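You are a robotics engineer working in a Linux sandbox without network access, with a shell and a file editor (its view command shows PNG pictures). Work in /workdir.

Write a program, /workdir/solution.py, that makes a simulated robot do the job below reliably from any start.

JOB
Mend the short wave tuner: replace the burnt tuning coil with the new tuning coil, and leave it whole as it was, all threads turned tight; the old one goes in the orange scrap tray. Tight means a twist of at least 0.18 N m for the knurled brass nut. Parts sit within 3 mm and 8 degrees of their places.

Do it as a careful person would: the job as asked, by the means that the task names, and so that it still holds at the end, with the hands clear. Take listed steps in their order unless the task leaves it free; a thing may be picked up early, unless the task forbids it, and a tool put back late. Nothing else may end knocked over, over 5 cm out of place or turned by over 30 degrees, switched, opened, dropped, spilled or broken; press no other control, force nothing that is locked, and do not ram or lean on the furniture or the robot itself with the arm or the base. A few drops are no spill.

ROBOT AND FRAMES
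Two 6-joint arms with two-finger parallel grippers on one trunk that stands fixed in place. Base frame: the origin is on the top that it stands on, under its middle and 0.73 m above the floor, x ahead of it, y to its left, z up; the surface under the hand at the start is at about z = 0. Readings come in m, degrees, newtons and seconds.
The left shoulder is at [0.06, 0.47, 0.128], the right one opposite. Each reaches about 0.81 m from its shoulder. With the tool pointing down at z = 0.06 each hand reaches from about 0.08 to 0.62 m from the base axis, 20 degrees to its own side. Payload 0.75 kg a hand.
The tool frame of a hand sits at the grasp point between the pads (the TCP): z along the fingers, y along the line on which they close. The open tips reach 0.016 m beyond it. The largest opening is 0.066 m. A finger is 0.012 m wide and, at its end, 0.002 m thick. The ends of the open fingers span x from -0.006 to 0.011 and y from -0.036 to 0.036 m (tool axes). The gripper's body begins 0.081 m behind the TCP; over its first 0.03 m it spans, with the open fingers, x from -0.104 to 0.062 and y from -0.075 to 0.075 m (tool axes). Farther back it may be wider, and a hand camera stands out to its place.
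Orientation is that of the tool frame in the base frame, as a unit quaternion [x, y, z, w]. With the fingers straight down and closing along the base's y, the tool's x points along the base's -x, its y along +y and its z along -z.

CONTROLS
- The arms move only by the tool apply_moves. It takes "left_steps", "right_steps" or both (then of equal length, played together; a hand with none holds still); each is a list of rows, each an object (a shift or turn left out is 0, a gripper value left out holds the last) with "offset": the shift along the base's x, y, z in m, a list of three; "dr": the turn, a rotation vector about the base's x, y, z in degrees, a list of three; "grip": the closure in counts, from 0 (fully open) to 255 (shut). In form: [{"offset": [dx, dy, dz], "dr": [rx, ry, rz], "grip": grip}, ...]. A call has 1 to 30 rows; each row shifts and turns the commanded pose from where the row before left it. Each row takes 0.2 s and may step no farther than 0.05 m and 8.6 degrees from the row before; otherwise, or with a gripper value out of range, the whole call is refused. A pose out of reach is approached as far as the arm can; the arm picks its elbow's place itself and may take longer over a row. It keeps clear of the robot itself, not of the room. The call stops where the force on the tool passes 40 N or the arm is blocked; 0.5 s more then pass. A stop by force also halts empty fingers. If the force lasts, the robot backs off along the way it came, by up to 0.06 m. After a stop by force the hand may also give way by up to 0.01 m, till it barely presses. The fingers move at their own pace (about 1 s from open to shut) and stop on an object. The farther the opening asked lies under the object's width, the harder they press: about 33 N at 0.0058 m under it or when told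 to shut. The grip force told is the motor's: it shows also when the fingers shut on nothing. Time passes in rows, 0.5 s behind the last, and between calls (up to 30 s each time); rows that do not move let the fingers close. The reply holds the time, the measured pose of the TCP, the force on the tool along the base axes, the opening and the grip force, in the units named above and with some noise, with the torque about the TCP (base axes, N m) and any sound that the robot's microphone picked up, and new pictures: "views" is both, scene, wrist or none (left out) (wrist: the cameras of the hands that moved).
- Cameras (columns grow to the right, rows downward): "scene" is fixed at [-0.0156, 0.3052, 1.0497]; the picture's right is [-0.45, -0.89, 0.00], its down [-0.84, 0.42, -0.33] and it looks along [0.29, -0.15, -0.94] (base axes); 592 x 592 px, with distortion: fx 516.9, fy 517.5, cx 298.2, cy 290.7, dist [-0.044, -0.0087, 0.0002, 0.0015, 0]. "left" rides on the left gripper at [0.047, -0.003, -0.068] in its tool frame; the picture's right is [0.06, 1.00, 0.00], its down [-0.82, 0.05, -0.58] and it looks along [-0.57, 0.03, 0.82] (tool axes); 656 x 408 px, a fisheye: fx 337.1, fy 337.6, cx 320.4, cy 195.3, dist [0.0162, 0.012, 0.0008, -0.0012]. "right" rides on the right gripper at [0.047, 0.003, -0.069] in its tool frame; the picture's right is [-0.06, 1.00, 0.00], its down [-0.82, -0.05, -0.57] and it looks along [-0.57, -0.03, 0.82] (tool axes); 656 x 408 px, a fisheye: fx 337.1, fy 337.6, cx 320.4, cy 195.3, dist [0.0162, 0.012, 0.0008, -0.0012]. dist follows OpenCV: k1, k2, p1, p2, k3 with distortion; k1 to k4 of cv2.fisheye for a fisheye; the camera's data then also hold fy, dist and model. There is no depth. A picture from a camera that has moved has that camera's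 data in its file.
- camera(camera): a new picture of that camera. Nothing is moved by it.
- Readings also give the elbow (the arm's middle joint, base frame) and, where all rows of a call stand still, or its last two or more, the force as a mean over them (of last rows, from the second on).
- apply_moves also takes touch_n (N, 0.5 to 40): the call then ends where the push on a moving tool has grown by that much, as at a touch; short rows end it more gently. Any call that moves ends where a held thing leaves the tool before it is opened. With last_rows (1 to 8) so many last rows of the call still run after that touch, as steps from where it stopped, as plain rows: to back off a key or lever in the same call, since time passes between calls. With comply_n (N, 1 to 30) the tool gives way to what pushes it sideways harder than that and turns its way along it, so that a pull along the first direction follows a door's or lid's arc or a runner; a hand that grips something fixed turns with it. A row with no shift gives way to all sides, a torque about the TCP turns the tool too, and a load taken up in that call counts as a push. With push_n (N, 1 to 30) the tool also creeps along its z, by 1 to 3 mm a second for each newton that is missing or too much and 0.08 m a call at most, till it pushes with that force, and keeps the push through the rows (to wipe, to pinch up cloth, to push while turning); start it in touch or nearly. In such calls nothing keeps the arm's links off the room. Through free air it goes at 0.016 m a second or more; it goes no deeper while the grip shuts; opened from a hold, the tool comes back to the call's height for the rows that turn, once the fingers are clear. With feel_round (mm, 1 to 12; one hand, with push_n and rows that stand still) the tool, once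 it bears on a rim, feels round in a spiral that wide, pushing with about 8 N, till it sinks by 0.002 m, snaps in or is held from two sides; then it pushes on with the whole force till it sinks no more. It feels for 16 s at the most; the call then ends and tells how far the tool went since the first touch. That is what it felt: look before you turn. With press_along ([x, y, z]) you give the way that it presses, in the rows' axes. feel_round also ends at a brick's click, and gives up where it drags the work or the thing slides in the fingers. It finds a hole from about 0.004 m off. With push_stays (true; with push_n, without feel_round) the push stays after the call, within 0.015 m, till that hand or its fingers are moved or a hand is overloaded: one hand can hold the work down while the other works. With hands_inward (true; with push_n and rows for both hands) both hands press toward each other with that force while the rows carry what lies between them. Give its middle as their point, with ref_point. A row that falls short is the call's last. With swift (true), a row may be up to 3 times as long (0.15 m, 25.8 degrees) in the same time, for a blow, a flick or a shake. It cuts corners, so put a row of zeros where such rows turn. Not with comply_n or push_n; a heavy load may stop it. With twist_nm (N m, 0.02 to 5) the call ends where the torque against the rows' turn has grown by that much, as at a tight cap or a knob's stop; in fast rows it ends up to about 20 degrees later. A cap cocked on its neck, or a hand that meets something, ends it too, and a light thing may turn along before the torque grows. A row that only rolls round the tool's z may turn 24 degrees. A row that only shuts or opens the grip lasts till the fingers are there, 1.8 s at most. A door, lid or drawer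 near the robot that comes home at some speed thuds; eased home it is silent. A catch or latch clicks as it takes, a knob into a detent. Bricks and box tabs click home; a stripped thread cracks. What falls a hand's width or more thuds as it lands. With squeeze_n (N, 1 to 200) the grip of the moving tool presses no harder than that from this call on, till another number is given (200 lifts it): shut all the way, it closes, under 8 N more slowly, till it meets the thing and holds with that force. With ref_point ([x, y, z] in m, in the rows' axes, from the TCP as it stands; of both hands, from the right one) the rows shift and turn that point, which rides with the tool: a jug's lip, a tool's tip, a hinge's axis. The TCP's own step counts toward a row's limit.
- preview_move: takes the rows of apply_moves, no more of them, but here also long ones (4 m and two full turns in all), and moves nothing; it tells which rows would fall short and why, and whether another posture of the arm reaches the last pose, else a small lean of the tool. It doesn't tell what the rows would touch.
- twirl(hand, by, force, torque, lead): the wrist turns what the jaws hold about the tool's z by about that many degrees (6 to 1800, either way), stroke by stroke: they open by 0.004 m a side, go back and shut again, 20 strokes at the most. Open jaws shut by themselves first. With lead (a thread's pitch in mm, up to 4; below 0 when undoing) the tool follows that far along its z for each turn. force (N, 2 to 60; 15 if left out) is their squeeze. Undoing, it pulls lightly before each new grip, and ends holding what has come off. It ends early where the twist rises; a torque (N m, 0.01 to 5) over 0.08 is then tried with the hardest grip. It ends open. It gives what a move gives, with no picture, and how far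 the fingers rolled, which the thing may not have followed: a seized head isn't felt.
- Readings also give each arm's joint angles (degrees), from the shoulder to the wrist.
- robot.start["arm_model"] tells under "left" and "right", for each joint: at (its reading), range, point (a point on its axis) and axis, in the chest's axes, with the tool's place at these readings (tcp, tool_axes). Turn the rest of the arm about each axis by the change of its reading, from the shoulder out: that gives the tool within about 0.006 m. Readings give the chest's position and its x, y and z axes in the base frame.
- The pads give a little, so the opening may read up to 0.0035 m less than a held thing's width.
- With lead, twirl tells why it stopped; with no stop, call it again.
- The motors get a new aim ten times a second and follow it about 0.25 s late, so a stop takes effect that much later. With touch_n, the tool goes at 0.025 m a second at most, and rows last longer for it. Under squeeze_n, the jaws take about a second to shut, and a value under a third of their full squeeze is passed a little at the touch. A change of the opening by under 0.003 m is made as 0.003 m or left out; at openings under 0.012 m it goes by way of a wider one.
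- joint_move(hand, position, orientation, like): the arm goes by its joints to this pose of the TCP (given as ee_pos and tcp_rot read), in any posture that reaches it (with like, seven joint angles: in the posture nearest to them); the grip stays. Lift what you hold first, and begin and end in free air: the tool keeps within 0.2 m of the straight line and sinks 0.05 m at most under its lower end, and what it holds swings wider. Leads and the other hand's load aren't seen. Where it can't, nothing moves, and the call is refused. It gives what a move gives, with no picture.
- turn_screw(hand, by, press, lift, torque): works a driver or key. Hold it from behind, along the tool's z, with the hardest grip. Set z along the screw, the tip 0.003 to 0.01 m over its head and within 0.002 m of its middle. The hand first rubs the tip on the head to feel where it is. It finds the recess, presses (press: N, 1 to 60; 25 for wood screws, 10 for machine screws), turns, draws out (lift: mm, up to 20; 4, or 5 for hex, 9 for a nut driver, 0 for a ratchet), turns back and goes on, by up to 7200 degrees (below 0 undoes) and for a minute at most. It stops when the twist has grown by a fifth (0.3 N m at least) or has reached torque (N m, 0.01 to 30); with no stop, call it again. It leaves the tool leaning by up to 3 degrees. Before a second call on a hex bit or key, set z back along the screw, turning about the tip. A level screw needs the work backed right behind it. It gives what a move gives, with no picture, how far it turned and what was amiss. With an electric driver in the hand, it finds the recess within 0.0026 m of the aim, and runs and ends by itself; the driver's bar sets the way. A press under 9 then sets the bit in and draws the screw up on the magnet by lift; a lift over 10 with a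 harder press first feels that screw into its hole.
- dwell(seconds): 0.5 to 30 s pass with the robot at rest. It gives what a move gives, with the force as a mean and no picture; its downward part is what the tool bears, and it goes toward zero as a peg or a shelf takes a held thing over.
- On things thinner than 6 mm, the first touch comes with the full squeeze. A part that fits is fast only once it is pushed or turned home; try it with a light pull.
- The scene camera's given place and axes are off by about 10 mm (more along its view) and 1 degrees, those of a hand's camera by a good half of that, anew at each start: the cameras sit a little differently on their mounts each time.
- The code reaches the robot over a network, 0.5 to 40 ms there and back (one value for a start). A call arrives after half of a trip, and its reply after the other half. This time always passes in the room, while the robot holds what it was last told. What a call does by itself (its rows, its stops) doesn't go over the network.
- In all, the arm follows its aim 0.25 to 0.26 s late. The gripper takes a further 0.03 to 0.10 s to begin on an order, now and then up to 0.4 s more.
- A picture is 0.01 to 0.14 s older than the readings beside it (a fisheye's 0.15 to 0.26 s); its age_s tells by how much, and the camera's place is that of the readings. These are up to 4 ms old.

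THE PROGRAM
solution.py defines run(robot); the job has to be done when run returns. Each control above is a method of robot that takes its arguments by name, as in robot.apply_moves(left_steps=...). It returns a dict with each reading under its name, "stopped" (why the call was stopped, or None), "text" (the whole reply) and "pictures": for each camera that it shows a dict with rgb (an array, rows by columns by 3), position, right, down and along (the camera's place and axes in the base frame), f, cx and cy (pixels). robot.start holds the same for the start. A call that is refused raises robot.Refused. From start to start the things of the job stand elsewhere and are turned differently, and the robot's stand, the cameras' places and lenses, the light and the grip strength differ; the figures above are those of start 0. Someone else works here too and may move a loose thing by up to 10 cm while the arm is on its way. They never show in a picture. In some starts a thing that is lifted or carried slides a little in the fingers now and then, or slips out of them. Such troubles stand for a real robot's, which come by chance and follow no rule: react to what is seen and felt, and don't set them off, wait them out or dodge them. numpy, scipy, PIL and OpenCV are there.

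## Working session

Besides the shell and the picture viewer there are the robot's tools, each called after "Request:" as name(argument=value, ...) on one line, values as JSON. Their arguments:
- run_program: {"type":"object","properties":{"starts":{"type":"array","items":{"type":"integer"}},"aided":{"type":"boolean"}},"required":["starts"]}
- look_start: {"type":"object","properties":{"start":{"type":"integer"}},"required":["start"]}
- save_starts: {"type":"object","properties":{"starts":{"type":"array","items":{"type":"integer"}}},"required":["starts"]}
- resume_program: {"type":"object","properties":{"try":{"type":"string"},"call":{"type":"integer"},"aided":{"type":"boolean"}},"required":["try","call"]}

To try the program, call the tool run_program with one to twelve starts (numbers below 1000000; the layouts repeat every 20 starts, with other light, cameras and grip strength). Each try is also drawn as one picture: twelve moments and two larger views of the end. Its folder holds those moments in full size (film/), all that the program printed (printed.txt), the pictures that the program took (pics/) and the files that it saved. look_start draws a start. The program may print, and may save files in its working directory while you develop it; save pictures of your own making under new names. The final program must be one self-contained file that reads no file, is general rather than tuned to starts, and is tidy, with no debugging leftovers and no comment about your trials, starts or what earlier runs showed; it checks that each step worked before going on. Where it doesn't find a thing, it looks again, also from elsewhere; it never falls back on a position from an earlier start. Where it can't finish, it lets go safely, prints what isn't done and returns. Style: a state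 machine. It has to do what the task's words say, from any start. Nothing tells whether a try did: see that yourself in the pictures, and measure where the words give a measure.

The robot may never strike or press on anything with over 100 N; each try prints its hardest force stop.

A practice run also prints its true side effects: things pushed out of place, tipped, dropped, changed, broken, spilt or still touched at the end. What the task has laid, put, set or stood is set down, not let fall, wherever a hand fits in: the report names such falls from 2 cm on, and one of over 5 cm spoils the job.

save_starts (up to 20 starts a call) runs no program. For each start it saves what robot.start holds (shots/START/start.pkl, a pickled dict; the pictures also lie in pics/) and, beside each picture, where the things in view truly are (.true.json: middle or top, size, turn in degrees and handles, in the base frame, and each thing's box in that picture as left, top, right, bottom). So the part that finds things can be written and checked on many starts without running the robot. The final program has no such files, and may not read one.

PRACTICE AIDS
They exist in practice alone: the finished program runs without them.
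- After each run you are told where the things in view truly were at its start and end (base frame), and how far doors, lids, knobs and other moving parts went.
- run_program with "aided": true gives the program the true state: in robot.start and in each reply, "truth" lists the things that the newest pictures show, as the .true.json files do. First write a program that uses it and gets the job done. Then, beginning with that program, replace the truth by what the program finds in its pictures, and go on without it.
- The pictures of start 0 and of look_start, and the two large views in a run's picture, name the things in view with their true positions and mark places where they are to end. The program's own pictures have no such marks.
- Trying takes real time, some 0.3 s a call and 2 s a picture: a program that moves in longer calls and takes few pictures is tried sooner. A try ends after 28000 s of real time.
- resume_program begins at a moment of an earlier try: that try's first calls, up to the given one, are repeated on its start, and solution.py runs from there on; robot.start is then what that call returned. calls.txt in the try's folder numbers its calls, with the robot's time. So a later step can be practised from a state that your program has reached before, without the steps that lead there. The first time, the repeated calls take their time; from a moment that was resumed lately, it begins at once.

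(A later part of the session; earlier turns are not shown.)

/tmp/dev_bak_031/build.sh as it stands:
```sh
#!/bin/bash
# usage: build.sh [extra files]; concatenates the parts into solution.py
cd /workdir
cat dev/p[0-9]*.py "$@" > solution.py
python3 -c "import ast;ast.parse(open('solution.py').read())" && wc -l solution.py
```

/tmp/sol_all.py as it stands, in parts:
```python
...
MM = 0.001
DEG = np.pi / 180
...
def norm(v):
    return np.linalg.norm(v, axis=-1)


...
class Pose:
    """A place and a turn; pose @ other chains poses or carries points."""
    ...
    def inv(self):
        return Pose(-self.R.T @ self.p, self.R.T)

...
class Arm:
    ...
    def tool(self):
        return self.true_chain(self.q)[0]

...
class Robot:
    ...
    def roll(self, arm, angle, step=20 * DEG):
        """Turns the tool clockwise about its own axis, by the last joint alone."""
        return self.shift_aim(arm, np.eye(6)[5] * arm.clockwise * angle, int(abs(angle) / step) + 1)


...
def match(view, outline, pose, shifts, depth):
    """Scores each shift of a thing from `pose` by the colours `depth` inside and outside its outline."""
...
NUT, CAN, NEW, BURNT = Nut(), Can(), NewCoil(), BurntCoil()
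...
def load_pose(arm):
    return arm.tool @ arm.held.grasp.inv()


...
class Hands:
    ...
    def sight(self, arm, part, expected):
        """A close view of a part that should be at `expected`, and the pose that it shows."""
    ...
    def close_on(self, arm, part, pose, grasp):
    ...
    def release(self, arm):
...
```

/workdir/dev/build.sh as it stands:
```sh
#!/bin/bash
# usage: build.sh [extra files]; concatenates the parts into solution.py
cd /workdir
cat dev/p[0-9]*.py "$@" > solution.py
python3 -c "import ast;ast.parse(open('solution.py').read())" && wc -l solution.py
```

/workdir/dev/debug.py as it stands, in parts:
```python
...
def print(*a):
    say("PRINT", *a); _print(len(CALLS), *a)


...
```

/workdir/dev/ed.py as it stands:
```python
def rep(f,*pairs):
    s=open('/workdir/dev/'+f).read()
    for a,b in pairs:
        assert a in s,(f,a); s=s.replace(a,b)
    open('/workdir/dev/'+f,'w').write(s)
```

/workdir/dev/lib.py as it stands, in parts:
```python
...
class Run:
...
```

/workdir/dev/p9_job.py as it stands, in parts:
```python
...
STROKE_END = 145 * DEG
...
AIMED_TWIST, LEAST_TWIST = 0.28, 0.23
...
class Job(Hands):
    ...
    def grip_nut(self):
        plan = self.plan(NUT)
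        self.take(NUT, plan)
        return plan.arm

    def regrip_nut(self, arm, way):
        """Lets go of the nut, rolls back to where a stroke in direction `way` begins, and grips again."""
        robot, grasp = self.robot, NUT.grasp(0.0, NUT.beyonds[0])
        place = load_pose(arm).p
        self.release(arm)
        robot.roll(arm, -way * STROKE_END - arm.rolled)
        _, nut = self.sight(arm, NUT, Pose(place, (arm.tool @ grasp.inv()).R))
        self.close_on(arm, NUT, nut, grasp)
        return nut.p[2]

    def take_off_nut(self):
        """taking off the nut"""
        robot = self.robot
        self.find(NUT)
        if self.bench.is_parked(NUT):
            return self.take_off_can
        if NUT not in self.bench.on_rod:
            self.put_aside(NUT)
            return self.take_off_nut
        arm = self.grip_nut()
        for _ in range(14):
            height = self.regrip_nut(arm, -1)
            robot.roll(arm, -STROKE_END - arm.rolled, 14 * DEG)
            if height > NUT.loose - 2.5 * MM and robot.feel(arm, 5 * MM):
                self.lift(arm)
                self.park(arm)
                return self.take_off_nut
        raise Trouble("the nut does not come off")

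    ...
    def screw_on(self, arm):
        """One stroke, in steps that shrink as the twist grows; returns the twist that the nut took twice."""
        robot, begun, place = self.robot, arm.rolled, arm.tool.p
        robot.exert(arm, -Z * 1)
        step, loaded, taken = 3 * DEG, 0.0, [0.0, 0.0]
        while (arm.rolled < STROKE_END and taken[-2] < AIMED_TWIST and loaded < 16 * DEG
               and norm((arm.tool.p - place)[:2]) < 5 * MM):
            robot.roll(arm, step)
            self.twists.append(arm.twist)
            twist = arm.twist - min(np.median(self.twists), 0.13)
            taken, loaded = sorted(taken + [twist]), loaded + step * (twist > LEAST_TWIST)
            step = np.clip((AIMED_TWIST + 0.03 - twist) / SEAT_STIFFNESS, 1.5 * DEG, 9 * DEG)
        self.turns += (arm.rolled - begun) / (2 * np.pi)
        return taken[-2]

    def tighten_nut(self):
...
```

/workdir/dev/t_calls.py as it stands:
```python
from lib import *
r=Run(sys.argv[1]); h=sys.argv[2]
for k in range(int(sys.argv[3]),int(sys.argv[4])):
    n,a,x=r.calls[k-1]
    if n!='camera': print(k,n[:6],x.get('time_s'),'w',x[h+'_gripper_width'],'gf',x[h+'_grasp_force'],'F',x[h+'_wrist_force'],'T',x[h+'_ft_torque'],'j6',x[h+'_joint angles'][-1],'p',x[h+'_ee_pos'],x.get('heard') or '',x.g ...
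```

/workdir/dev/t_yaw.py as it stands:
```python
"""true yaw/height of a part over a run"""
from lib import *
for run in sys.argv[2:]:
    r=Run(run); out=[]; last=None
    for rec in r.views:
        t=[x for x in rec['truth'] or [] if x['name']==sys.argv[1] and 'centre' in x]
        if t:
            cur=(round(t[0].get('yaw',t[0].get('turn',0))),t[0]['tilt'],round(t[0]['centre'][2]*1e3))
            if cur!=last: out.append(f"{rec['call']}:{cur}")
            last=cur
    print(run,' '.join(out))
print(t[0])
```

```bash
cd /workdir/dev; cat > t_sink.py <<'E'
from lib import *
import re
for run in sys.argv[1:]:
    r=Run(run); out=[]
    for l in open(f'/workdir/runs/{run}/log.txt'):
        if 'STATE' in l and l.split()[-1] in('take_off_nut','tighten_nut'): out.append('|')
        m=re.match(r' *(\d+) gripped (\w) w (2[345]\.\d)',l)
        if m:
            k=int(m[1]); h='left' if m[2]=='l' else 'right'
            z=lambda k:next(x for x in (r.calls[j-1][2] for j in range(k,0,-1)) if h+'_ee_pos' in x)[h+'_ee_pos'][2]*1e3
            out.append(f"{z(k)-z(k-1):.1f}/{z(k+1)-z(k):.1f}")
    print(run,' '.join(out))
E
python3 t_sink.py 032_start107 032_start9 032_start100 032_start128 032_start113 032_start119; python3 t_yaw.py "screening can" 032_start107;  python3 t_calls.py 032_start107 left 748 757; grep -n "" ../runs/032_start107/log.txt | sed -n '/^[0-9]*: 79[3-6]/p' | cut -c1-160
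```

```text
032_start107 | -0.5/0.0 0.2/0.7 -0.9/0.7 -0.5/0.7 0.1/0.8 0.2/0.6 0.0/0.5 -0.2/0.4 0.0/0.6 | 0.0/-0.1 | 0.1/-0.1 1.0/-0.1 0.1/-0.1 0.0/0.0 1.3/-0.1 0.0/0.0 -0.2/-0.1 0.1/-0.1 -3.7/-0.1
032_start9 | 0.0/0.0 0.3/0.7 -0.2/0.7 0.0/0.9 0.1/0.5 0.0/1.0 0.0/0.3 -0.1/0.6 -0.1/0.2 | 0.0/0.7 | 1.5/0.1 0.0/0.1 -0.1/0.0 0.1/-0.1 0.1/0.0 -0.1/0.0 0.0/0.0 0.0/0.0 -1.1/0.1
032_start100 | 0.0/0.0 -0.1/0.8 -0.1/0.5 0.0/0.7 1.3/0.3 -0.4/0.7 -0.3/0.7 0.3/0.4 -0.2/0.3 | 0.2/0.6 | 0.3/0.0 -0.5/0.0 -0.1/0.0 0.0/0.0 0.0/0.0 0.0/0.0 0.2/0.0 -0.7/0.0 0.0/0.0
032_start128 | -0.1/0.0 0.0/0.3 0.0/1.1 0.0/0.7 -0.1/0.6 -0.1/0.9 -0.5/0.4 0.1/0.3 0.1/1.3 | 0.0/0.7 | 0.0/0.0 -2.2/0.0 -0.2/0.0 0.1/0.0 0.8/-0.1 0.0/0.0 0.1/0.0 0.0/0.0 0.1/-0.1
032_start113 | 0.7/0.0 -0.1/0.5 0.0/0.7 0.0/0.3 -0.2/0.6 0.2/0.4 0.1/0.9 0.0/0.8 0.0/1.4 | -0.1/0.7 | 1.3/0.3 0.2/0.2 0.0/0.0 -0.5/-0.1 0.0/0.0 0.1/-0.1 0.0/0.0 0.0/-0.1 0.0/0.0
032_start119 | -0.2/0.1 0.0/0.9 0.0/0.7 0.0/0.4 -0.1/0.4 0.0/0.6 0.1/0.8 0.1/0.3 0.0/0.6 | -0.6/0.1 | -0.2/0.0 0.0/0.0 0.1/-0.1 -0.3/0.0 0.3/-0.1 0.1/-0.1 0.0/0.0 0.1/0.0 -0.1/-0.1
032_start107 1:(-90, 0, 92) 169:(-90, 1, 191) 172:(-90, 0, 86) 181:(-90, 0, 46) 392:(-90, 0, 87) 395:(-89, 0, 186) 399:(-89, 0, 107) 409:(-89, 0, 101) 420:(-89, 0, 92) 808:(-95, 0, 92)
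{'name': 'screening can', 'centre': [0.344, 0.011, 0.092], 'size': [0.052, 0.053, 0.072], 'yaw': -95.0, 'tilt': 0, 'foot_top_z': [0.056, 0.128]}
748 apply_ 881.6 w 0.0236 gf 33.2 F [2.2, -2.1, -0.3] T [-0.15, 0.13, 0.03] j6 -145.9 p [0.3428, 0.0097, 0.147]  
749 apply_ 882.5 w 0.0406 gf 0.1 F [1.2, -1.8, 0.8] T [-0.01, -0.01, 0.0] j6 -145.9 p [0.3428, 0.0097, 0.1471]  
750 apply_ 886.0 w 0.0406 gf 0.2 F [5.1, -5.8, 1.4] T [0.01, 0.07, -0.04] j6 144.4 p [0.3434, 0.009, 0.148]  
751 dwell 887.1 w 0.0406 gf 0.0 F [4.4, -5.3, 1.2] T [0.02, 0.01, -0.01] j6 144.6 p [0.3435, 0.0091, 0.148]  
753 apply_ 888.5 w 0.0406 gf 0.1 F [3.5, -5.2, 0.2] T [0.01, -0.04, 0.04] j6 144.4 p [0.3422, 0.0105, 0.1459]  
754 apply_ 889.7 w 0.0406 gf 0.0 F [2.3, -4.7, 0.4] T [0.05, 0.01, -0.01] j6 144.4 p [0.3416, 0.0093, 0.1459]  
755 apply_ 891.0 w 0.0252 gf 33.1 F [3.1, -5.3, 0.6] T [0.02, -0.04, 0.0] j6 144.4 p [0.3422, 0.0092, 0.146]  
756 apply_ 892.3 w 0.0252 gf 33.5 F [1.1, -3.1, 1.6] T [-0.02, 0.27, 0.0] j6 144.4 p [0.3422, 0.0093, 0.1459]  
610: 794 view 71 left
611: 794   tuner True 1 111/0.83 rod moved in view [0.1 0.2 0. ] err [0.9 4.7 0. ] tilt 0/0
612: 794   see nut 67/0.75 [345.9  14.6 141.6] rod err [1.8 4.4 0.1] tilt 2/0
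613: 795   settle 1 [-0.   0.3  0.  -0.   0.1 -0. ]
614: 796 gripped l w 24.3 up -0.8 tw 0.08 load [  0.4  -0.2 141.6]
```

```bash
cd /workdir/dev; cat > /tmp/e.py <<'E'
from ed import rep
rep('p9_job.py',
('''        """Lets go of the nut, rolls back to where a stroke in direction `way` begins, and grips again."""
        robot, grasp = self.robot, NUT.grasp(0.0, NUT.beyonds[0])
        place = load_pose(arm).p
        self.release(arm)
        robot.roll(arm, -way * STROKE_END - arm.rolled)
        _, nut = self.sight(arm, NUT, Pose(place, (arm.tool @ grasp.inv()).R))
        self.close_on(arm, NUT, nut, grasp)
        return nut.p[2]
''','''        """Lets go of the nut, rolls back to where a stroke in direction `way` begins, and grips again.

        A hand that sinks as it closes would drag its fingertips on the can, so it grips anew.
        """
        robot, grasp = self.robot, NUT.grasp(0.0, NUT.beyonds[0])
        for _ in range(3):
            place = load_pose(arm).p
            self.release(arm)
            robot.roll(arm, -way * STROKE_END - arm.rolled)
            _, nut = self.sight(arm, NUT, Pose(place, (arm.tool @ grasp.inv()).R))
            self.close_on(arm, NUT, nut, grasp)
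            if arm.held.grasp.p[2] > grasp.p[2] - 1.6 * MM:
                break
        return nut.p[2]
'''),
('''returns the twist that the nut took twice."""''','''returns the twist that the nut took twice in a row."""'''),
('''        step, loaded, taken = 3 * DEG, 0.0, [0.0, 0.0]
        while (arm.rolled < STROKE_END and taken[-2] < AIMED_TWIST and loaded < 16 * DEG
               and norm((arm.tool.p - place)[:2]) < 5 * MM):
            robot.roll(arm, step)
            self.twists.append(arm.twist)
            twist = arm.twist - min(np.median(self.twists), 0.13)
            taken, loaded = sorted(taken + [twist]), loaded + step * (twist > LEAST_TWIST)
''','''        step, loaded, twist, taken = 3 * DEG, 0.0, 0.0, 0.0
        while (arm.rolled < STROKE_END and taken < AIMED_TWIST and loaded < 16 * DEG
               and norm((arm.tool.p - place)[:2]) < 5 * MM):
            robot.roll(arm, step)
            self.twists.append(arm.twist)
            before, twist = twist, arm.twist - min(np.median(self.twists), 0.13)
            taken, loaded = max(taken, min(before, twist)), loaded + step * (twist > LEAST_TWIST)
'''),
('        return taken[-2]\n','        return taken\n'),
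('''        arm = self.grip_nut()
        for _ in range(14):
            self.regrip_nut(arm, 1)
            twist = self.screw_on(arm)
            if twist > LEAST_TWIST:
                print(f"The nut took {twist:.2f} N m after {self.turns:.1f} turns.")
''','''        arm, twist = self.grip_nut(), 0.0
        for _ in range(16):
            self.regrip_nut(arm, 1)
            before, twist = twist, self.screw_on(arm)
            if min(before, twist) > LEAST_TWIST:
                print(f"The nut took {before:.2f} N m, and {twist:.2f} N m in a new grip, after {self.turns:.1f} turns.")
'''))
E
PYTHONPATH=.:$PYTHONPATH python3 /tmp/e.py; cd ..; dev/build.sh dev/debug.py; grep -n "tighten_nut\|STATE lay_on_nut" runs/032_start107/log.txt; sed -n '786,800p' runs/032_start107/calls.txt | cut -c1-150; cat dev/x9.py
```

```text
2299 solution.py
281: 420 STATE lay_on_nut
309: 479 STATE lay_on_nut
313: 483 STATE tighten_nut
786 914.6 s apply_moves
787 915.4 s apply_moves
788 916.1 s apply_moves
789 916.9 s apply_moves
790 917.8 s apply_moves
791 918.7 s apply_moves
792 922.2 s apply_moves
793 923.3 s dwell
794 923.3 s camera
795 924.6 s apply_moves
796 925.5 s apply_moves
797 926.8 s apply_moves
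798 927.5 s apply_moves
799 928.2 s apply_moves
800 929.0 s apply_moves


# ======================= experiment: far nut, coil on its rim, nut taken upside down =======================
_TILTS, _rwr = TILTS, right_way_round
DONE = set()
def relay(job, part, targets):
    global TILTS
    job.find(part)
    TILTS = np.array([40, -40, 45, -45, 50, -50, 55, -55, 130, -130, 135, -135, 140, -140, 125, -125]) * DEG
    plan = job.plan(part, targets())
    TILTS = _TILTS
    plan = plan or job.plan(part, targets())
    say("MISCHIEF", part.name)
    job.take(part, plan); job.lift(plan.arm); job.set_down(plan.arm, targets)
def far_nut(job):
    relay(job, NUT, lambda: [NUT.lying(np.array([0.02, 0.21 * np.sign(job.bench.tuner.p[1] - 0.02), 0]), w * DEG) for w in range(0, 360, 30)])
    job.bench.forget(NUT); job.dropped_at = np.array([0.2, 0.0, 0.03])
    raise Trouble("mischief")
def rim_coil(job):
    plan = job.plan(NEW); job.take(NEW, plan); job.lift(plan.arm); say("MISCHIEF rim")
    job.troubles = 5
    raise Trouble("mischief")
def blind_nut(job):
    global right_way_round
    relay(job, NUT, lambda: job.lying_room(NUT)); relay(job, NUT, lambda: job.inverted_room(NUT))
    job.bench.places[NUT] = NUT.standing(job.bench.places[NUT].p)
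    right_way_round = lambda view, part, outline, found, doubt: _rwr(view, part, outline, found, doubt) if view.arm.held else found
    try:
        job.lay_on(NUT)
    finally:
        right_way_round = _rwr
def hook(name, action):
    orig = getattr(Job, name)
    def f(self):
        if name not in DONE:
            DONE.add(name); action(self)
        return orig(self)
    f.__doc__ = orig.__doc__
    setattr(Job, name, f)
hook("take_off_can", far_nut)
hook("lay_on_nut", blind_nut)
```

Request:
run_program(starts=[122,123,125,126,130,111,112,114,115,136,117,101], aided=true)

```text
start 122: the program ran to its end; ended at 921 s after 814 calls; force stops 0; side effects: none; picture: runs/033_start122/film.png
truly, at the start (base frame, m): screening can middle [0.345, -0.04, 0.092], turned -90.0 degrees; new tuning coil middle [0.265, 0.208, 0.026], turned 176.0 degrees; knurled brass nut middle [0.345, -0.04, 0.134], turned -90.0 degrees; orange scrap tray top [0.345, -0.28, 0.014], turned -90.0 degrees; tuner case middle [0.345, 0.0, 0.076], turned -90.0 degrees; orange scrap tray middle [0.345, -0.28, 0.025], turned -90.0 degrees; tuner repair board middle [0.365, 0.0, 0.01], turned -90.0 degrees; tuner leaflet middle [0.645, 0.228, 0.133], turned -90.0 degrees; blue antistatic t-shirt middle [0.635, -0.118, 0.049], its own corners (two of the hem, then the upper outer ends) [[0.543, -0.126, 0.01], [0.645, -0.098, 0.007], [0.554, -0.246, 0.017], [0.567, -0.058, 0.006]], the middle of its top edge [0.743, -0.149, 0.01], 12% lying open; washing basket middle [0.643, -0.14, 0.06], turned -90.0 degrees; yellow measuring lead middle [0.462, -0.472, 0.002]; black measuring lead middle [0.461, 0.472, 0.002]
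truly, at the end (base frame, m): screening can middle [0.344, -0.042, 0.092], turned -88.0 degrees; new tuning coil middle [0.344, -0.042, 0.088], turned 90.0 degrees; knurled brass nut middle [0.344, -0.042, 0.134], turned -132.0 degrees; burnt tuning coil middle [0.345, -0.283, 0.03], turned 180.0 degrees; orange scrap tray top [0.344, -0.281, 0.014], turned -90.0 degrees; orange scrap tray middle [0.344, -0.281, 0.025], turned -90.0 degrees; black measuring lead middle [0.461, 0.472, 0.002]; yellow measuring lead middle [0.462, -0.472, 0.002]; red measuring lead middle [0.461, 0.525, 0.002]; blue measuring lead middle [0.461, -0.525, 0.002]; yellow test plug middle [0.592, -0.458, 0.007], turned -90.0 degrees; black test plug middle [0.592, 0.458, 0.007], turned -90.0 degrees; yellow test plug middle [0.592, -0.486, 0.007], turned -90.0 degrees; black test plug middle [0.592, 0.486, 0.007], turned -90.0 degrees; red test plug middle [0.592, 0.511, 0.007], turned -90.0 degrees; blue test plug middle [0.592, -0.511, 0.007], turned -90.0 degrees
806 The nut took 0.34 N m, and 0.43 N m in a new grip, after 6.0 turns.
814 The tuner is mended.

start 123: the program ran to its end; ended at 898 s after 783 calls; force stops 0; side effects: none; picture: runs/033_start123/film.png
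truly, at the start (base frame, m): screening can middle [0.345, -0.04, 0.092], turned -90.0 degrees; new tuning coil middle [0.256, 0.197, 0.026], turned -177.0 degrees; knurled brass nut middle [0.345, -0.04, 0.134], turned -90.0 degrees; orange scrap tray top [0.345, -0.28, 0.014], turned -90.0 degrees; tuner case middle [0.345, 0.0, 0.076], turned -90.0 degrees; orange scrap tray middle [0.345, -0.28, 0.025], turned -90.0 degrees; tuner repair board middle [0.365, 0.0, 0.01], turned -90.0 degrees; blue antistatic t-shirt middle [0.635, -0.118, 0.049], its own corners (two of the hem, then the upper outer ends) [[0.543, -0.126, 0.01], [0.645, -0.098, 0.007], [0.554, -0.246, 0.017], [0.567, -0.058, 0.006]], the middle of its top edge [0.743, -0.149, 0.01], 12% lying open; washing basket middle [0.643, -0.14, 0.06], turned -90.0 degrees; yellow measuring lead middle [0.462, -0.472, 0.002]; tuner leaflet middle [0.645, 0.228, 0.133], turned -90.0 degrees
truly, at the end (base frame, m): screening can middle [0.343, -0.041, 0.092], turned -91.0 degrees; new tuning coil middle [0.343, -0.041, 0.088], turned 89.0 degrees; knurled brass nut middle [0.343, -0.041, 0.134], turned -106.0 degrees; burnt tuning coil middle [0.339, -0.279, 0.03], turned 0.0 degrees; orange scrap tray top [0.345, -0.28, 0.014], turned -90.0 degrees; orange scrap tray middle [0.345, -0.28, 0.025], turned -90.0 degrees; black measuring lead middle [0.461, 0.472, 0.002]; yellow measuring lead middle [0.462, -0.472, 0.002]; red measuring lead middle [0.461, 0.525, 0.002]; blue measuring lead middle [0.461, -0.525, 0.002]; black test plug middle [0.592, 0.458, 0.007], turned -90.0 degrees; black test plug middle [0.592, 0.486, 0.007], turned -90.0 degrees; yellow test plug middle [0.592, -0.458, 0.007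], turned -90.0 degrees; red test plug middle [0.592, 0.511, 0.007], turned -90.0 degrees; yellow test plug middle [0.592, -0.486, 0.007], turned -90.0 degrees; blue test plug middle [0.592, -0.511, 0.007], turned -90.0 degrees
775 The nut took 0.31 N m, and 0.29 N m in a new grip, after 6.1 turns.
783 The tuner is mended.

start 125: the program ran to its end; ended at 919 s after 809 calls; force stops 0; side effects: none; picture: runs/033_start125/film.png
truly, at the start (base frame, m): screening can middle [0.345, -0.09, 0.092], turned -90.0 degrees; new tuning coil middle [0.346, 0.277, 0.026], turned -175.0 degrees; knurled brass nut middle [0.345, -0.09, 0.134], turned -90.0 degrees; orange scrap tray top [0.345, -0.33, 0.014], turned -90.0 degrees; tuner case middle [0.345, -0.05, 0.076], turned -90.0 degrees; orange scrap tray middle [0.345, -0.33, 0.025], turned -90.0 degrees; tuner repair board middle [0.365, -0.05, 0.01], turned -90.0 degrees; blue antistatic t-shirt middle [0.635, -0.168, 0.049], its own corners (two of the hem, then the upper outer ends) [[0.543, -0.176, 0.01], [0.645, -0.148, 0.007], [0.554, -0.296, 0.017], [0.567, -0.108, 0.006]], the middle of its top edge [0.743, -0.199, 0.01], 12% lying open; washing basket middle [0.643, -0.19, 0.06], turned -90.0 degrees; tuner leaflet middle [0.645, 0.178, 0.133], turned -90.0 degrees
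truly, at the end (base frame, m): screening can middle [0.344, -0.091, 0.092], turned -90.0 degrees; new tuning coil middle [0.345, -0.091, 0.088], turned 90.0 degrees; knurled brass nut middle [0.345, -0.091, 0.134], turned -128.0 degrees; burnt tuning coil middle [0.339, -0.329, 0.03], turned 179.0 degrees; orange scrap tray top [0.345, -0.331, 0.014], turned -90.0 degrees; orange scrap tray middle [0.345, -0.331, 0.025], turned -90.0 degrees; black measuring lead middle [0.461, 0.422, 0.002]; red measuring lead middle [0.461, 0.475, 0.002]; yellow measuring lead middle [0.462, -0.522, 0.002]; blue measuring lead middle [0.461, -0.575, 0.002]; black test plug middle [0.592, 0.408, 0.007], turned -90.0 degrees; black test plug middle [0.592, 0.436, 0.007], turned -90.0 degrees; red test plug middle [0.592, 0.461, 0.007], turned -90.0 degrees; red test plug middle [0.592, 0.489, 0.007], turned -90.0 degrees; yellow test plug middle [0.592, -0.508, 0.007], turned -90.0 degrees; yellow test plug middle [0.592, -0.536, 0.007], turned -90.0 degrees
801 The nut took 0.32 N m, and 0.31 N m in a new grip, after 6.0 turns.
809 The tuner is mended.

start 126: the program ran to its end; ended at 905 s after 793 calls; force stops 0; side effects: none; picture: runs/033_start126/film.png
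truly, at the start (base frame, m): screening can middle [0.345, -0.04, 0.092], turned -90.0 degrees; new tuning coil middle [0.384, 0.223, 0.026], turned 7.0 degrees; knurled brass nut middle [0.345, -0.04, 0.134], turned -90.0 degrees; orange scrap tray top [0.345, -0.28, 0.014], turned -90.0 degrees; tuner case middle [0.345, 0.0, 0.076], turned -90.0 degrees; orange scrap tray middle [0.345, -0.28, 0.025], turned -90.0 degrees; tuner repair board middle [0.365, 0.0, 0.01], turned -90.0 degrees; blue antistatic t-shirt middle [0.635, -0.118, 0.049], its own corners (two of the hem, then the upper outer ends) [[0.543, -0.126, 0.01], [0.645, -0.098, 0.007], [0.554, -0.246, 0.017], [0.567, -0.058, 0.006]], the middle of its top edge [0.743, -0.149, 0.01], 12% lying open; washing basket middle [0.643, -0.14, 0.06], turned -90.0 degrees; yellow measuring lead middle [0.462, -0.472, 0.002]
truly, at the end (base frame, m): screening can middle [0.345, -0.041, 0.092], turned -89.0 degrees; new tuning coil middle [0.344, -0.041, 0.088], turned 91.0 degrees; knurled brass nut middle [0.344, -0.041, 0.134], turned -164.0 degrees; burnt tuning coil middle [0.34, -0.28, 0.03], turned 180.0 degrees; orange scrap tray top [0.345, -0.28, 0.014], turned -90.0 degrees; orange scrap tray middle [0.345, -0.28, 0.025], turned -90.0 degrees; yellow measuring lead middle [0.462, -0.472, 0.002]; black measuring lead middle [0.461, 0.472, 0.002]; blue measuring lead middle [0.461, -0.525, 0.002]; red measuring lead middle [0.461, 0.525, 0.002]; yellow test plug middle [0.592, -0.458, 0.007], turned -90.0 degrees; black test plug middle [0.592, 0.458, 0.007], turned -90.0 degrees; yellow test plug middle [0.592, -0.486, 0.007], turned -90.0 degrees; black test plug middle [0.592, 0.486, 0.007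], turned -90.0 degrees; blue test plug middle [0.592, -0.511, 0.007], turned -90.0 degrees; red test plug middle [0.592, 0.511, 0.007], turned -90.0 degrees
229 Trouble in putting the burnt coil in the scrap tray: the burnt coil has left the fingers
785 The nut took 0.32 N m, and 0.35 N m in a new grip, after 6.2 turns.
793 The tuner is mended.

start 130: the program ran to its end; ended at 1004 s after 857 calls; force stops 0; side effects: none; picture: runs/033_start130/film.png
truly, at the start (base frame, m): screening can middle [0.345, -0.04, 0.092], turned -90.0 degrees; new tuning coil middle [0.294, 0.243, 0.026], turned 176.0 degrees; knurled brass nut middle [0.345, -0.04, 0.134], turned -90.0 degrees; orange scrap tray top [0.345, -0.28, 0.014], turned -90.0 degrees; tuner case middle [0.345, 0.0, 0.076], turned -90.0 degrees; tuner repair board middle [0.365, 0.0, 0.01], turned -90.0 degrees; orange scrap tray middle [0.345, -0.28, 0.025], turned -90.0 degrees; tuner leaflet middle [0.645, 0.228, 0.133], turned -90.0 degrees; blue antistatic t-shirt middle [0.635, -0.118, 0.049], its own corners (two of the hem, then the upper outer ends) [[0.543, -0.126, 0.01], [0.645, -0.098, 0.007], [0.554, -0.246, 0.017], [0.567, -0.058, 0.006]], the middle of its top edge [0.743, -0.149, 0.01], 12% lying open; washing basket middle [0.643, -0.14, 0.06], turned -90.0 degrees; yellow measuring lead middle [0.462, -0.472, 0.002]
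truly, at the end (base frame, m): screening can middle [0.346, -0.04, 0.092], turned -168.0 degrees; new tuning coil middle [0.345, -0.04, 0.088], turned 90.0 degrees; knurled brass nut middle [0.345, -0.04, 0.134], turned -153.0 degrees; burnt tuning coil middle [0.338, -0.283, 0.03], turned -1.0 degrees; orange scrap tray top [0.345, -0.281, 0.014], turned -90.0 degrees; orange scrap tray middle [0.345, -0.281, 0.025], turned -90.0 degrees; yellow measuring lead middle [0.462, -0.472, 0.002]; black measuring lead middle [0.461, 0.472, 0.002]; blue measuring lead middle [0.461, -0.525, 0.002]; red measuring lead middle [0.461, 0.525, 0.002]; yellow test plug middle [0.592, -0.458, 0.007], turned -90.0 degrees; yellow test plug middle [0.592, -0.486, 0.007], turned -90.0 degrees; black test plug middle [0.592, 0.486, 0.007], turned -90.0 degrees; blue test plug middle [0.592, -0.511, 0.007], turned -90.0 degrees; red test plug middle [0.592, 0.511, 0.007], turned -90.0 degrees; blue test plug middle [0.592, -0.539, 0.007], turned -90.0 degrees
849 The nut took 0.29 N m, and 0.35 N m in a new grip, after 6.3 turns.
857 The tuner is mended.

start 111: the program ran to its end; ended at 888 s after 778 calls; force stops 0; side effects: none; picture: runs/033_start111/film.png
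truly, at the start (base frame, m): screening can middle [0.345, -0.04, 0.092], turned -90.0 degrees; new tuning coil middle [0.384, 0.281, 0.026], turned 176.0 degrees; knurled brass nut middle [0.345, -0.04, 0.134], turned -90.0 degrees; orange scrap tray top [0.345, -0.28, 0.014], turned -90.0 degrees; tuner case middle [0.345, 0.0, 0.076], turned -90.0 degrees; orange scrap tray middle [0.345, -0.28, 0.025], turned -90.0 degrees; tuner repair board middle [0.365, 0.0, 0.01], turned -90.0 degrees; tuner leaflet middle [0.645, 0.228, 0.133], turned -90.0 degrees; blue antistatic t-shirt middle [0.635, -0.118, 0.049], its own corners (two of the hem, then the upper outer ends) [[0.543, -0.126, 0.01], [0.645, -0.098, 0.007], [0.554, -0.246, 0.017], [0.567, -0.058, 0.006]], the middle of its top edge [0.743, -0.149, 0.01], 12% lying open; washing basket middle [0.643, -0.14, 0.06], turned -90.0 degrees; black measuring lead middle [0.461, 0.472, 0.002]
truly, at the end (base frame, m): screening can middle [0.345, -0.041, 0.092], turned -53.0 degrees; new tuning coil middle [0.345, -0.04, 0.088], turned 90.0 degrees; knurled brass nut middle [0.345, -0.04, 0.134], turned -168.0 degrees; burnt tuning coil middle [0.347, -0.28, 0.03], turned 179.0 degrees; orange scrap tray top [0.345, -0.28, 0.014], turned -90.0 degrees; orange scrap tray middle [0.345, -0.28, 0.025], turned -90.0 degrees; yellow measuring lead middle [0.462, -0.472, 0.002]; black measuring lead middle [0.461, 0.472, 0.002]; blue measuring lead middle [0.461, -0.525, 0.002]; red measuring lead middle [0.461, 0.525, 0.002]; yellow test plug middle [0.592, -0.458, 0.007], turned -90.0 degrees; yellow test plug middle [0.592, -0.486, 0.007], turned -90.0 degrees; blue test plug middle [0.592, -0.511, 0.007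], turned -90.0 degrees; black test plug middle [0.592, 0.486, 0.007], turned -90.0 degrees; blue test plug middle [0.592, -0.539, 0.007], turned -90.0 degrees; red test plug middle [0.592, 0.511, 0.007], turned -90.0 degrees
770 The nut took 0.27 N m, and 0.32 N m in a new grip, after 6.1 turns.
778 The tuner is mended.

start 112: the program ran to its end; ended at 915 s after 812 calls; force stops 0; side effects: none; picture: runs/033_start112/film.png
truly, at the start (base frame, m): screening can middle [0.345, 0.01, 0.092], turned -90.0 degrees; new tuning coil middle [0.38, 0.281, 0.026], turned -2.0 degrees; knurled brass nut middle [0.345, 0.01, 0.134], turned -90.0 degrees; orange scrap tray top [0.345, -0.23, 0.014], turned -90.0 degrees; tuner case middle [0.345, 0.05, 0.076], turned -90.0 degrees; tuner repair board middle [0.365, 0.05, 0.01], turned -90.0 degrees; orange scrap tray middle [0.345, -0.23, 0.025], turned -90.0 degrees; tuner leaflet middle [0.645, 0.278, 0.133], turned -90.0 degrees; blue antistatic t-shirt middle [0.635, -0.068, 0.049], its own corners (two of the hem, then the upper outer ends) [[0.543, -0.076, 0.01], [0.645, -0.048, 0.007], [0.554, -0.196, 0.017], [0.567, -0.008, 0.006]], the middle of its top edge [0.743, -0.099, 0.01], 12% lying open
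truly, at the end (base frame, m): screening can middle [0.345, 0.01, 0.092], turned -81.0 degrees; knurled brass nut middle [0.345, 0.01, 0.134], turned 127.0 degrees; burnt tuning coil middle [0.341, -0.231, 0.03], turned 0.0 degrees; orange scrap tray top [0.345, -0.23, 0.014], turned -90.0 degrees; orange scrap tray middle [0.345, -0.23, 0.025], turned -90.0 degrees; yellow measuring lead middle [0.462, -0.422, 0.002]; blue measuring lead middle [0.461, -0.475, 0.002]; black measuring lead middle [0.461, 0.522, 0.002]; red measuring lead middle [0.461, 0.575, 0.002]; yellow test plug middle [0.592, -0.408, 0.007], turned -90.0 degrees; yellow test plug middle [0.592, -0.436, 0.007], turned -90.0 degrees; blue test plug middle [0.592, -0.461, 0.007], turned -90.0 degrees; blue test plug middle [0.592, -0.489, 0.007], turned -90.0 degrees; tuner case middle [0.345, 0.05, 0.076], turned -90.0 degrees; black test plug middle [0.592, 0.536, 0.007], turned -90.0 degrees; tuner leaflet middle [0.645, 0.278, 0.133], turned -90.0 degrees
804 The nut took 0.30 N m, and 0.39 N m in a new grip, after 6.2 turns.
812 The tuner is mended.

start 114: the program ran to its end; ended at 938 s after 826 calls; force stops 0; side effects: none; picture: runs/033_start114/film.png
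truly, at the start (base frame, m): screening can middle [0.345, 0.06, 0.092], turned -90.0 degrees; new tuning coil middle [0.279, 0.228, 0.026], turned -174.0 degrees; knurled brass nut middle [0.345, 0.06, 0.134], turned -90.0 degrees; orange scrap tray top [0.345, -0.18, 0.014], turned -90.0 degrees; orange scrap tray middle [0.345, -0.18, 0.025], turned -90.0 degrees; tuner case middle [0.345, 0.1, 0.076], turned -90.0 degrees; tuner repair board middle [0.365, 0.1, 0.01], turned -90.0 degrees; blue antistatic t-shirt middle [0.635, -0.018, 0.049], its own corners (two of the hem, then the upper outer ends) [[0.543, -0.026, 0.01], [0.645, 0.002, 0.007], [0.554, -0.146, 0.017], [0.567, 0.042, 0.006]], the middle of its top edge [0.743, -0.049, 0.01], 12% lying open; washing basket middle [0.643, -0.04, 0.06], turned -90.0 degrees; yellow measuring lead middle [0.462, -0.372, 0.002]; tuner leaflet middle [0.645, 0.328, 0.133], turned -90.0 degrees; blue measuring lead middle [0.461, -0.425, 0.002]; yellow test plug middle [0.592, -0.358, 0.007], turned -90.0 degrees
truly, at the end (base frame, m): screening can middle [0.345, 0.059, 0.092], turned -36.0 degrees; knurled brass nut middle [0.345, 0.059, 0.134], turned -68.0 degrees; burnt tuning coil middle [0.345, -0.182, 0.03], turned 0.0 degrees; orange scrap tray top [0.345, -0.181, 0.014], turned -90.0 degrees; blue measuring lead middle [0.461, -0.425, 0.002]; yellow measuring lead middle [0.462, -0.372, 0.002]; orange scrap tray middle [0.345, -0.181, 0.025], turned -90.0 degrees; black measuring lead middle [0.461, 0.572, 0.002]; tuner case middle [0.345, 0.099, 0.076], turned -90.0 degrees; red measuring lead middle [0.461, 0.625, 0.002]; tuner repair board middle [0.365, 0.099, 0.01], turned -90.0 degrees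; blue test plug middle [0.592, -0.411, 0.007], turned -90.0 degrees; yellow test plug middle [0.592, -0.386, 0.007], turned -90.0 degrees; blue test plug middle [0.592, -0.439, 0.007], turned -90.0 degrees; yellow test plug middle [0.592, -0.358, 0.007], turned -90.0 degrees; tuner leaflet middle [0.645, 0.328, 0.133], turned -90.0 degrees
818 The nut took 0.28 N m, and 0.34 N m in a new grip, after 6.0 turns.
826 The tuner is mended.

start 115: the program ran to its end; ended at 943 s after 816 calls; force stops 0; side effects: none; picture: runs/033_start115/film.png
truly, at the start (base frame, m): screening can middle [0.345, -0.09, 0.092], turned -90.0 degrees; new tuning coil middle [0.329, 0.136, 0.026], turned -114.0 degrees; knurled brass nut middle [0.345, -0.09, 0.134], turned -90.0 degrees; orange scrap tray top [0.345, -0.33, 0.014], turned -90.0 degrees; tuner case middle [0.345, -0.05, 0.076], turned -90.0 degrees; tuner repair board middle [0.365, -0.05, 0.01], turned -90.0 degrees; orange scrap tray middle [0.345, -0.33, 0.025], turned -90.0 degrees; tuner leaflet middle [0.645, 0.178, 0.133], turned -90.0 degrees; yellow measuring lead middle [0.462, -0.522, 0.002]; blue antistatic t-shirt middle [0.635, -0.167, 0.049], its own corners (two of the hem, then the upper outer ends) [[0.543, -0.176, 0.01], [0.645, -0.148, 0.007], [0.554, -0.296, 0.017], [0.567, -0.108, 0.006]], the middle of its top edge [0.743, -0.199, 0.01], 12% lying open; washing basket middle [0.643, -0.19, 0.06], turned -90.0 degrees
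truly, at the end (base frame, m): screening can middle [0.345, -0.091, 0.092], turned -90.0 degrees; new tuning coil middle [0.345, -0.091, 0.088], turned 90.0 degrees; knurled brass nut middle [0.345, -0.091, 0.134], turned 173.0 degrees; burnt tuning coil middle [0.34, -0.332, 0.03], turned -179.0 degrees; orange scrap tray top [0.345, -0.33, 0.014], turned -90.0 degrees; orange scrap tray middle [0.345, -0.33, 0.025], turned -90.0 degrees; black measuring lead middle [0.461, 0.422, 0.002]; red measuring lead middle [0.461, 0.475, 0.002]; yellow measuring lead middle [0.462, -0.522, 0.002]; blue measuring lead middle [0.461, -0.575, 0.002]; black test plug middle [0.592, 0.408, 0.007], turned -90.0 degrees; black test plug middle [0.592, 0.436, 0.007], turned -90.0 degrees; red test plug middle [0.592, 0.461, 0.007], turned -90.0 degrees; red test plug middle [0.592, 0.489, 0.007], turned -90.0 degrees; yellow test plug middle [0.592, -0.508, 0.007], turned -90.0 degrees; yellow test plug middle [0.592, -0.536, 0.007], turned -90.0 degrees
808 The nut took 0.33 N m, and 0.33 N m in a new grip, after 6.2 turns.
816 The tuner is mended.

start 136: the program ran to its end; ended at 965 s after 827 calls; force stops 0; side effects: none; picture: runs/033_start136/film.png
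truly, at the start (base frame, m): screening can middle [0.345, 0.06, 0.092], turned -90.0 degrees; new tuning coil middle [0.382, 0.266, 0.026], turned 176.0 degrees; knurled brass nut middle [0.345, 0.06, 0.134], turned -90.0 degrees; orange scrap tray top [0.345, -0.18, 0.014], turned -90.0 degrees; orange scrap tray middle [0.345, -0.18, 0.025], turned -90.0 degrees; tuner case middle [0.345, 0.1, 0.076], turned -90.0 degrees; tuner repair board middle [0.365, 0.1, 0.01], turned -90.0 degrees; blue antistatic t-shirt middle [0.635, -0.018, 0.049], its own corners (two of the hem, then the upper outer ends) [[0.543, -0.026, 0.01], [0.645, 0.002, 0.007], [0.554, -0.146, 0.017], [0.567, 0.042, 0.006]], the middle of its top edge [0.743, -0.049, 0.01], 12% lying open; tuner leaflet middle [0.645, 0.328, 0.133], turned -90.0 degrees; washing basket middle [0.643, -0.04, 0.06], turned -90.0 degrees; yellow measuring lead middle [0.462, -0.372, 0.002]
truly, at the end (base frame, m): screening can middle [0.344, 0.059, 0.092], turned -87.0 degrees; knurled brass nut middle [0.345, 0.059, 0.134], turned -126.0 degrees; burnt tuning coil middle [0.345, -0.182, 0.03], turned 0.0 degrees; orange scrap tray top [0.345, -0.181, 0.014], turned -90.0 degrees; blue measuring lead middle [0.461, -0.425, 0.002]; yellow measuring lead middle [0.462, -0.372, 0.002]; orange scrap tray middle [0.345, -0.181, 0.025], turned -90.0 degrees; black measuring lead middle [0.461, 0.572, 0.002]; tuner case middle [0.345, 0.099, 0.076], turned -90.0 degrees; red measuring lead middle [0.461, 0.625, 0.002]; yellow test plug middle [0.592, -0.386, 0.007], turned -90.0 degrees; blue test plug middle [0.592, -0.411, 0.007], turned -90.0 degrees; tuner repair board middle [0.365, 0.099, 0.01], turned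 -90.0 degrees; yellow test plug middle [0.592, -0.358, 0.007], turned -90.0 degrees; blue test plug middle [0.592, -0.439, 0.007], turned -90.0 degrees; tuner leaflet middle [0.645, 0.328, 0.133], turned -90.0 degrees
819 The nut took 0.30 N m, and 0.40 N m in a new grip, after 6.1 turns.
827 The tuner is mended.

start 117: the program ran to its end; ended at 891 s after 787 calls; force stops 0; side effects: none; picture: runs/033_start117/film.png
truly, at the start (base frame, m): screening can middle [0.345, -0.09, 0.092], turned -90.0 degrees; new tuning coil middle [0.292, 0.147, 0.026], turned 180.0 degrees; knurled brass nut middle [0.345, -0.09, 0.134], turned -90.0 degrees; orange scrap tray top [0.345, -0.33, 0.014], turned -90.0 degrees; tuner case middle [0.345, -0.05, 0.076], turned -90.0 degrees; orange scrap tray middle [0.345, -0.33, 0.025], turned -90.0 degrees; tuner repair board middle [0.365, -0.05, 0.01], turned -90.0 degrees; blue antistatic t-shirt middle [0.635, -0.167, 0.049], its own corners (two of the hem, then the upper outer ends) [[0.543, -0.176, 0.01], [0.645, -0.148, 0.007], [0.554, -0.296, 0.017], [0.567, -0.108, 0.006]], the middle of its top edge [0.743, -0.199, 0.01], 12% lying open; washing basket middle [0.643, -0.19, 0.06], turned -90.0 degrees; tuner leaflet middle [0.645, 0.178, 0.133], turned -90.0 degrees; yellow measuring lead middle [0.462, -0.522, 0.002]
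truly, at the end (base frame, m): screening can middle [0.344, -0.091, 0.092], turned -92.0 degrees; new tuning coil middle [0.344, -0.091, 0.088], turned 89.0 degrees; knurled brass nut middle [0.344, -0.091, 0.134], turned -140.0 degrees; burnt tuning coil middle [0.345, -0.334, 0.03], turned 0.0 degrees; orange scrap tray top [0.344, -0.331, 0.014], turned -90.0 degrees; orange scrap tray middle [0.344, -0.331, 0.025], turned -90.0 degrees; black measuring lead middle [0.461, 0.422, 0.002]; red measuring lead middle [0.461, 0.475, 0.002]; yellow measuring lead middle [0.462, -0.522, 0.002]; blue measuring lead middle [0.461, -0.575, 0.002]; black test plug middle [0.592, 0.408, 0.007], turned -90.0 degrees; black test plug middle [0.592, 0.436, 0.007], turned -90.0 degrees; red test plug middle [0.592, 0.461, 0.007], turned -90.0 degrees; yellow test plug middle [0.592, -0.508, 0.007], turned -90.0 degrees; red test plug middle [0.592, 0.489, 0.007], turned -90.0 degrees; yellow test plug middle [0.592, -0.536, 0.007], turned -90.0 degrees
779 The nut took 0.31 N m, and 0.33 N m in a new grip, after 6.0 turns.
787 The tuner is mended.

start 101: the program ran to its end; ended at 937 s after 831 calls; force stops 0; side effects: none; picture: runs/033_start101/film.png
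truly, at the start (base frame, m): screening can middle [0.345, 0.06, 0.092], turned -90.0 degrees; new tuning coil middle [0.339, 0.415, 0.026], turned -175.0 degrees; knurled brass nut middle [0.345, 0.06, 0.134], turned -90.0 degrees; orange scrap tray top [0.345, -0.18, 0.014], turned -90.0 degrees; tuner case middle [0.345, 0.1, 0.076], turned -90.0 degrees; tuner repair board middle [0.365, 0.1, 0.01], turned -90.0 degrees; blue measuring lead middle [0.461, -0.425, 0.002]; yellow measuring lead middle [0.462, -0.372, 0.002]; tuner leaflet middle [0.645, 0.328, 0.133], turned -90.0 degrees; orange scrap tray middle [0.345, -0.18, 0.025], turned -90.0 degrees; blue test plug middle [0.592, -0.439, 0.007], turned -90.0 degrees; blue test plug middle [0.592, -0.411, 0.007], turned -90.0 degrees; yellow test plug middle [0.592, -0.386, 0.007], turned -90.0 degrees; yellow test plug middle [0.592, -0.358, 0.007], turned -90.0 degrees
truly, at the end (base frame, m): screening can middle [0.345, 0.059, 0.092], turned 37.0 degrees; knurled brass nut middle [0.345, 0.059, 0.134], turned -81.0 degrees; burnt tuning coil middle [0.346, -0.18, 0.03], turned 0.0 degrees; orange scrap tray top [0.345, -0.18, 0.014], turned -90.0 degrees; blue measuring lead middle [0.461, -0.425, 0.002]; yellow measuring lead middle [0.462, -0.372, 0.002]; orange scrap tray middle [0.345, -0.18, 0.025], turned -90.0 degrees; black measuring lead middle [0.461, 0.572, 0.002]; tuner case middle [0.345, 0.099, 0.076], turned -90.0 degrees; red measuring lead middle [0.461, 0.625, 0.002]; tuner repair board middle [0.365, 0.099, 0.01], turned -90.0 degrees; blue test plug middle [0.592, -0.411, 0.007], turned -90.0 degrees; yellow test plug middle [0.592, -0.386, 0.007], turned -90.0 degrees; blue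 test plug middle [0.592, -0.439, 0.007], turned -90.0 degrees; yellow test plug middle [0.592, -0.358, 0.007], turned -90.0 degrees; tuner leaflet middle [0.645, 0.328, 0.133], turned -90.0 degrees
823 The nut took 0.29 N m, and 0.36 N m in a new grip, after 6.1 turns.
831 The tuner is mended.
```

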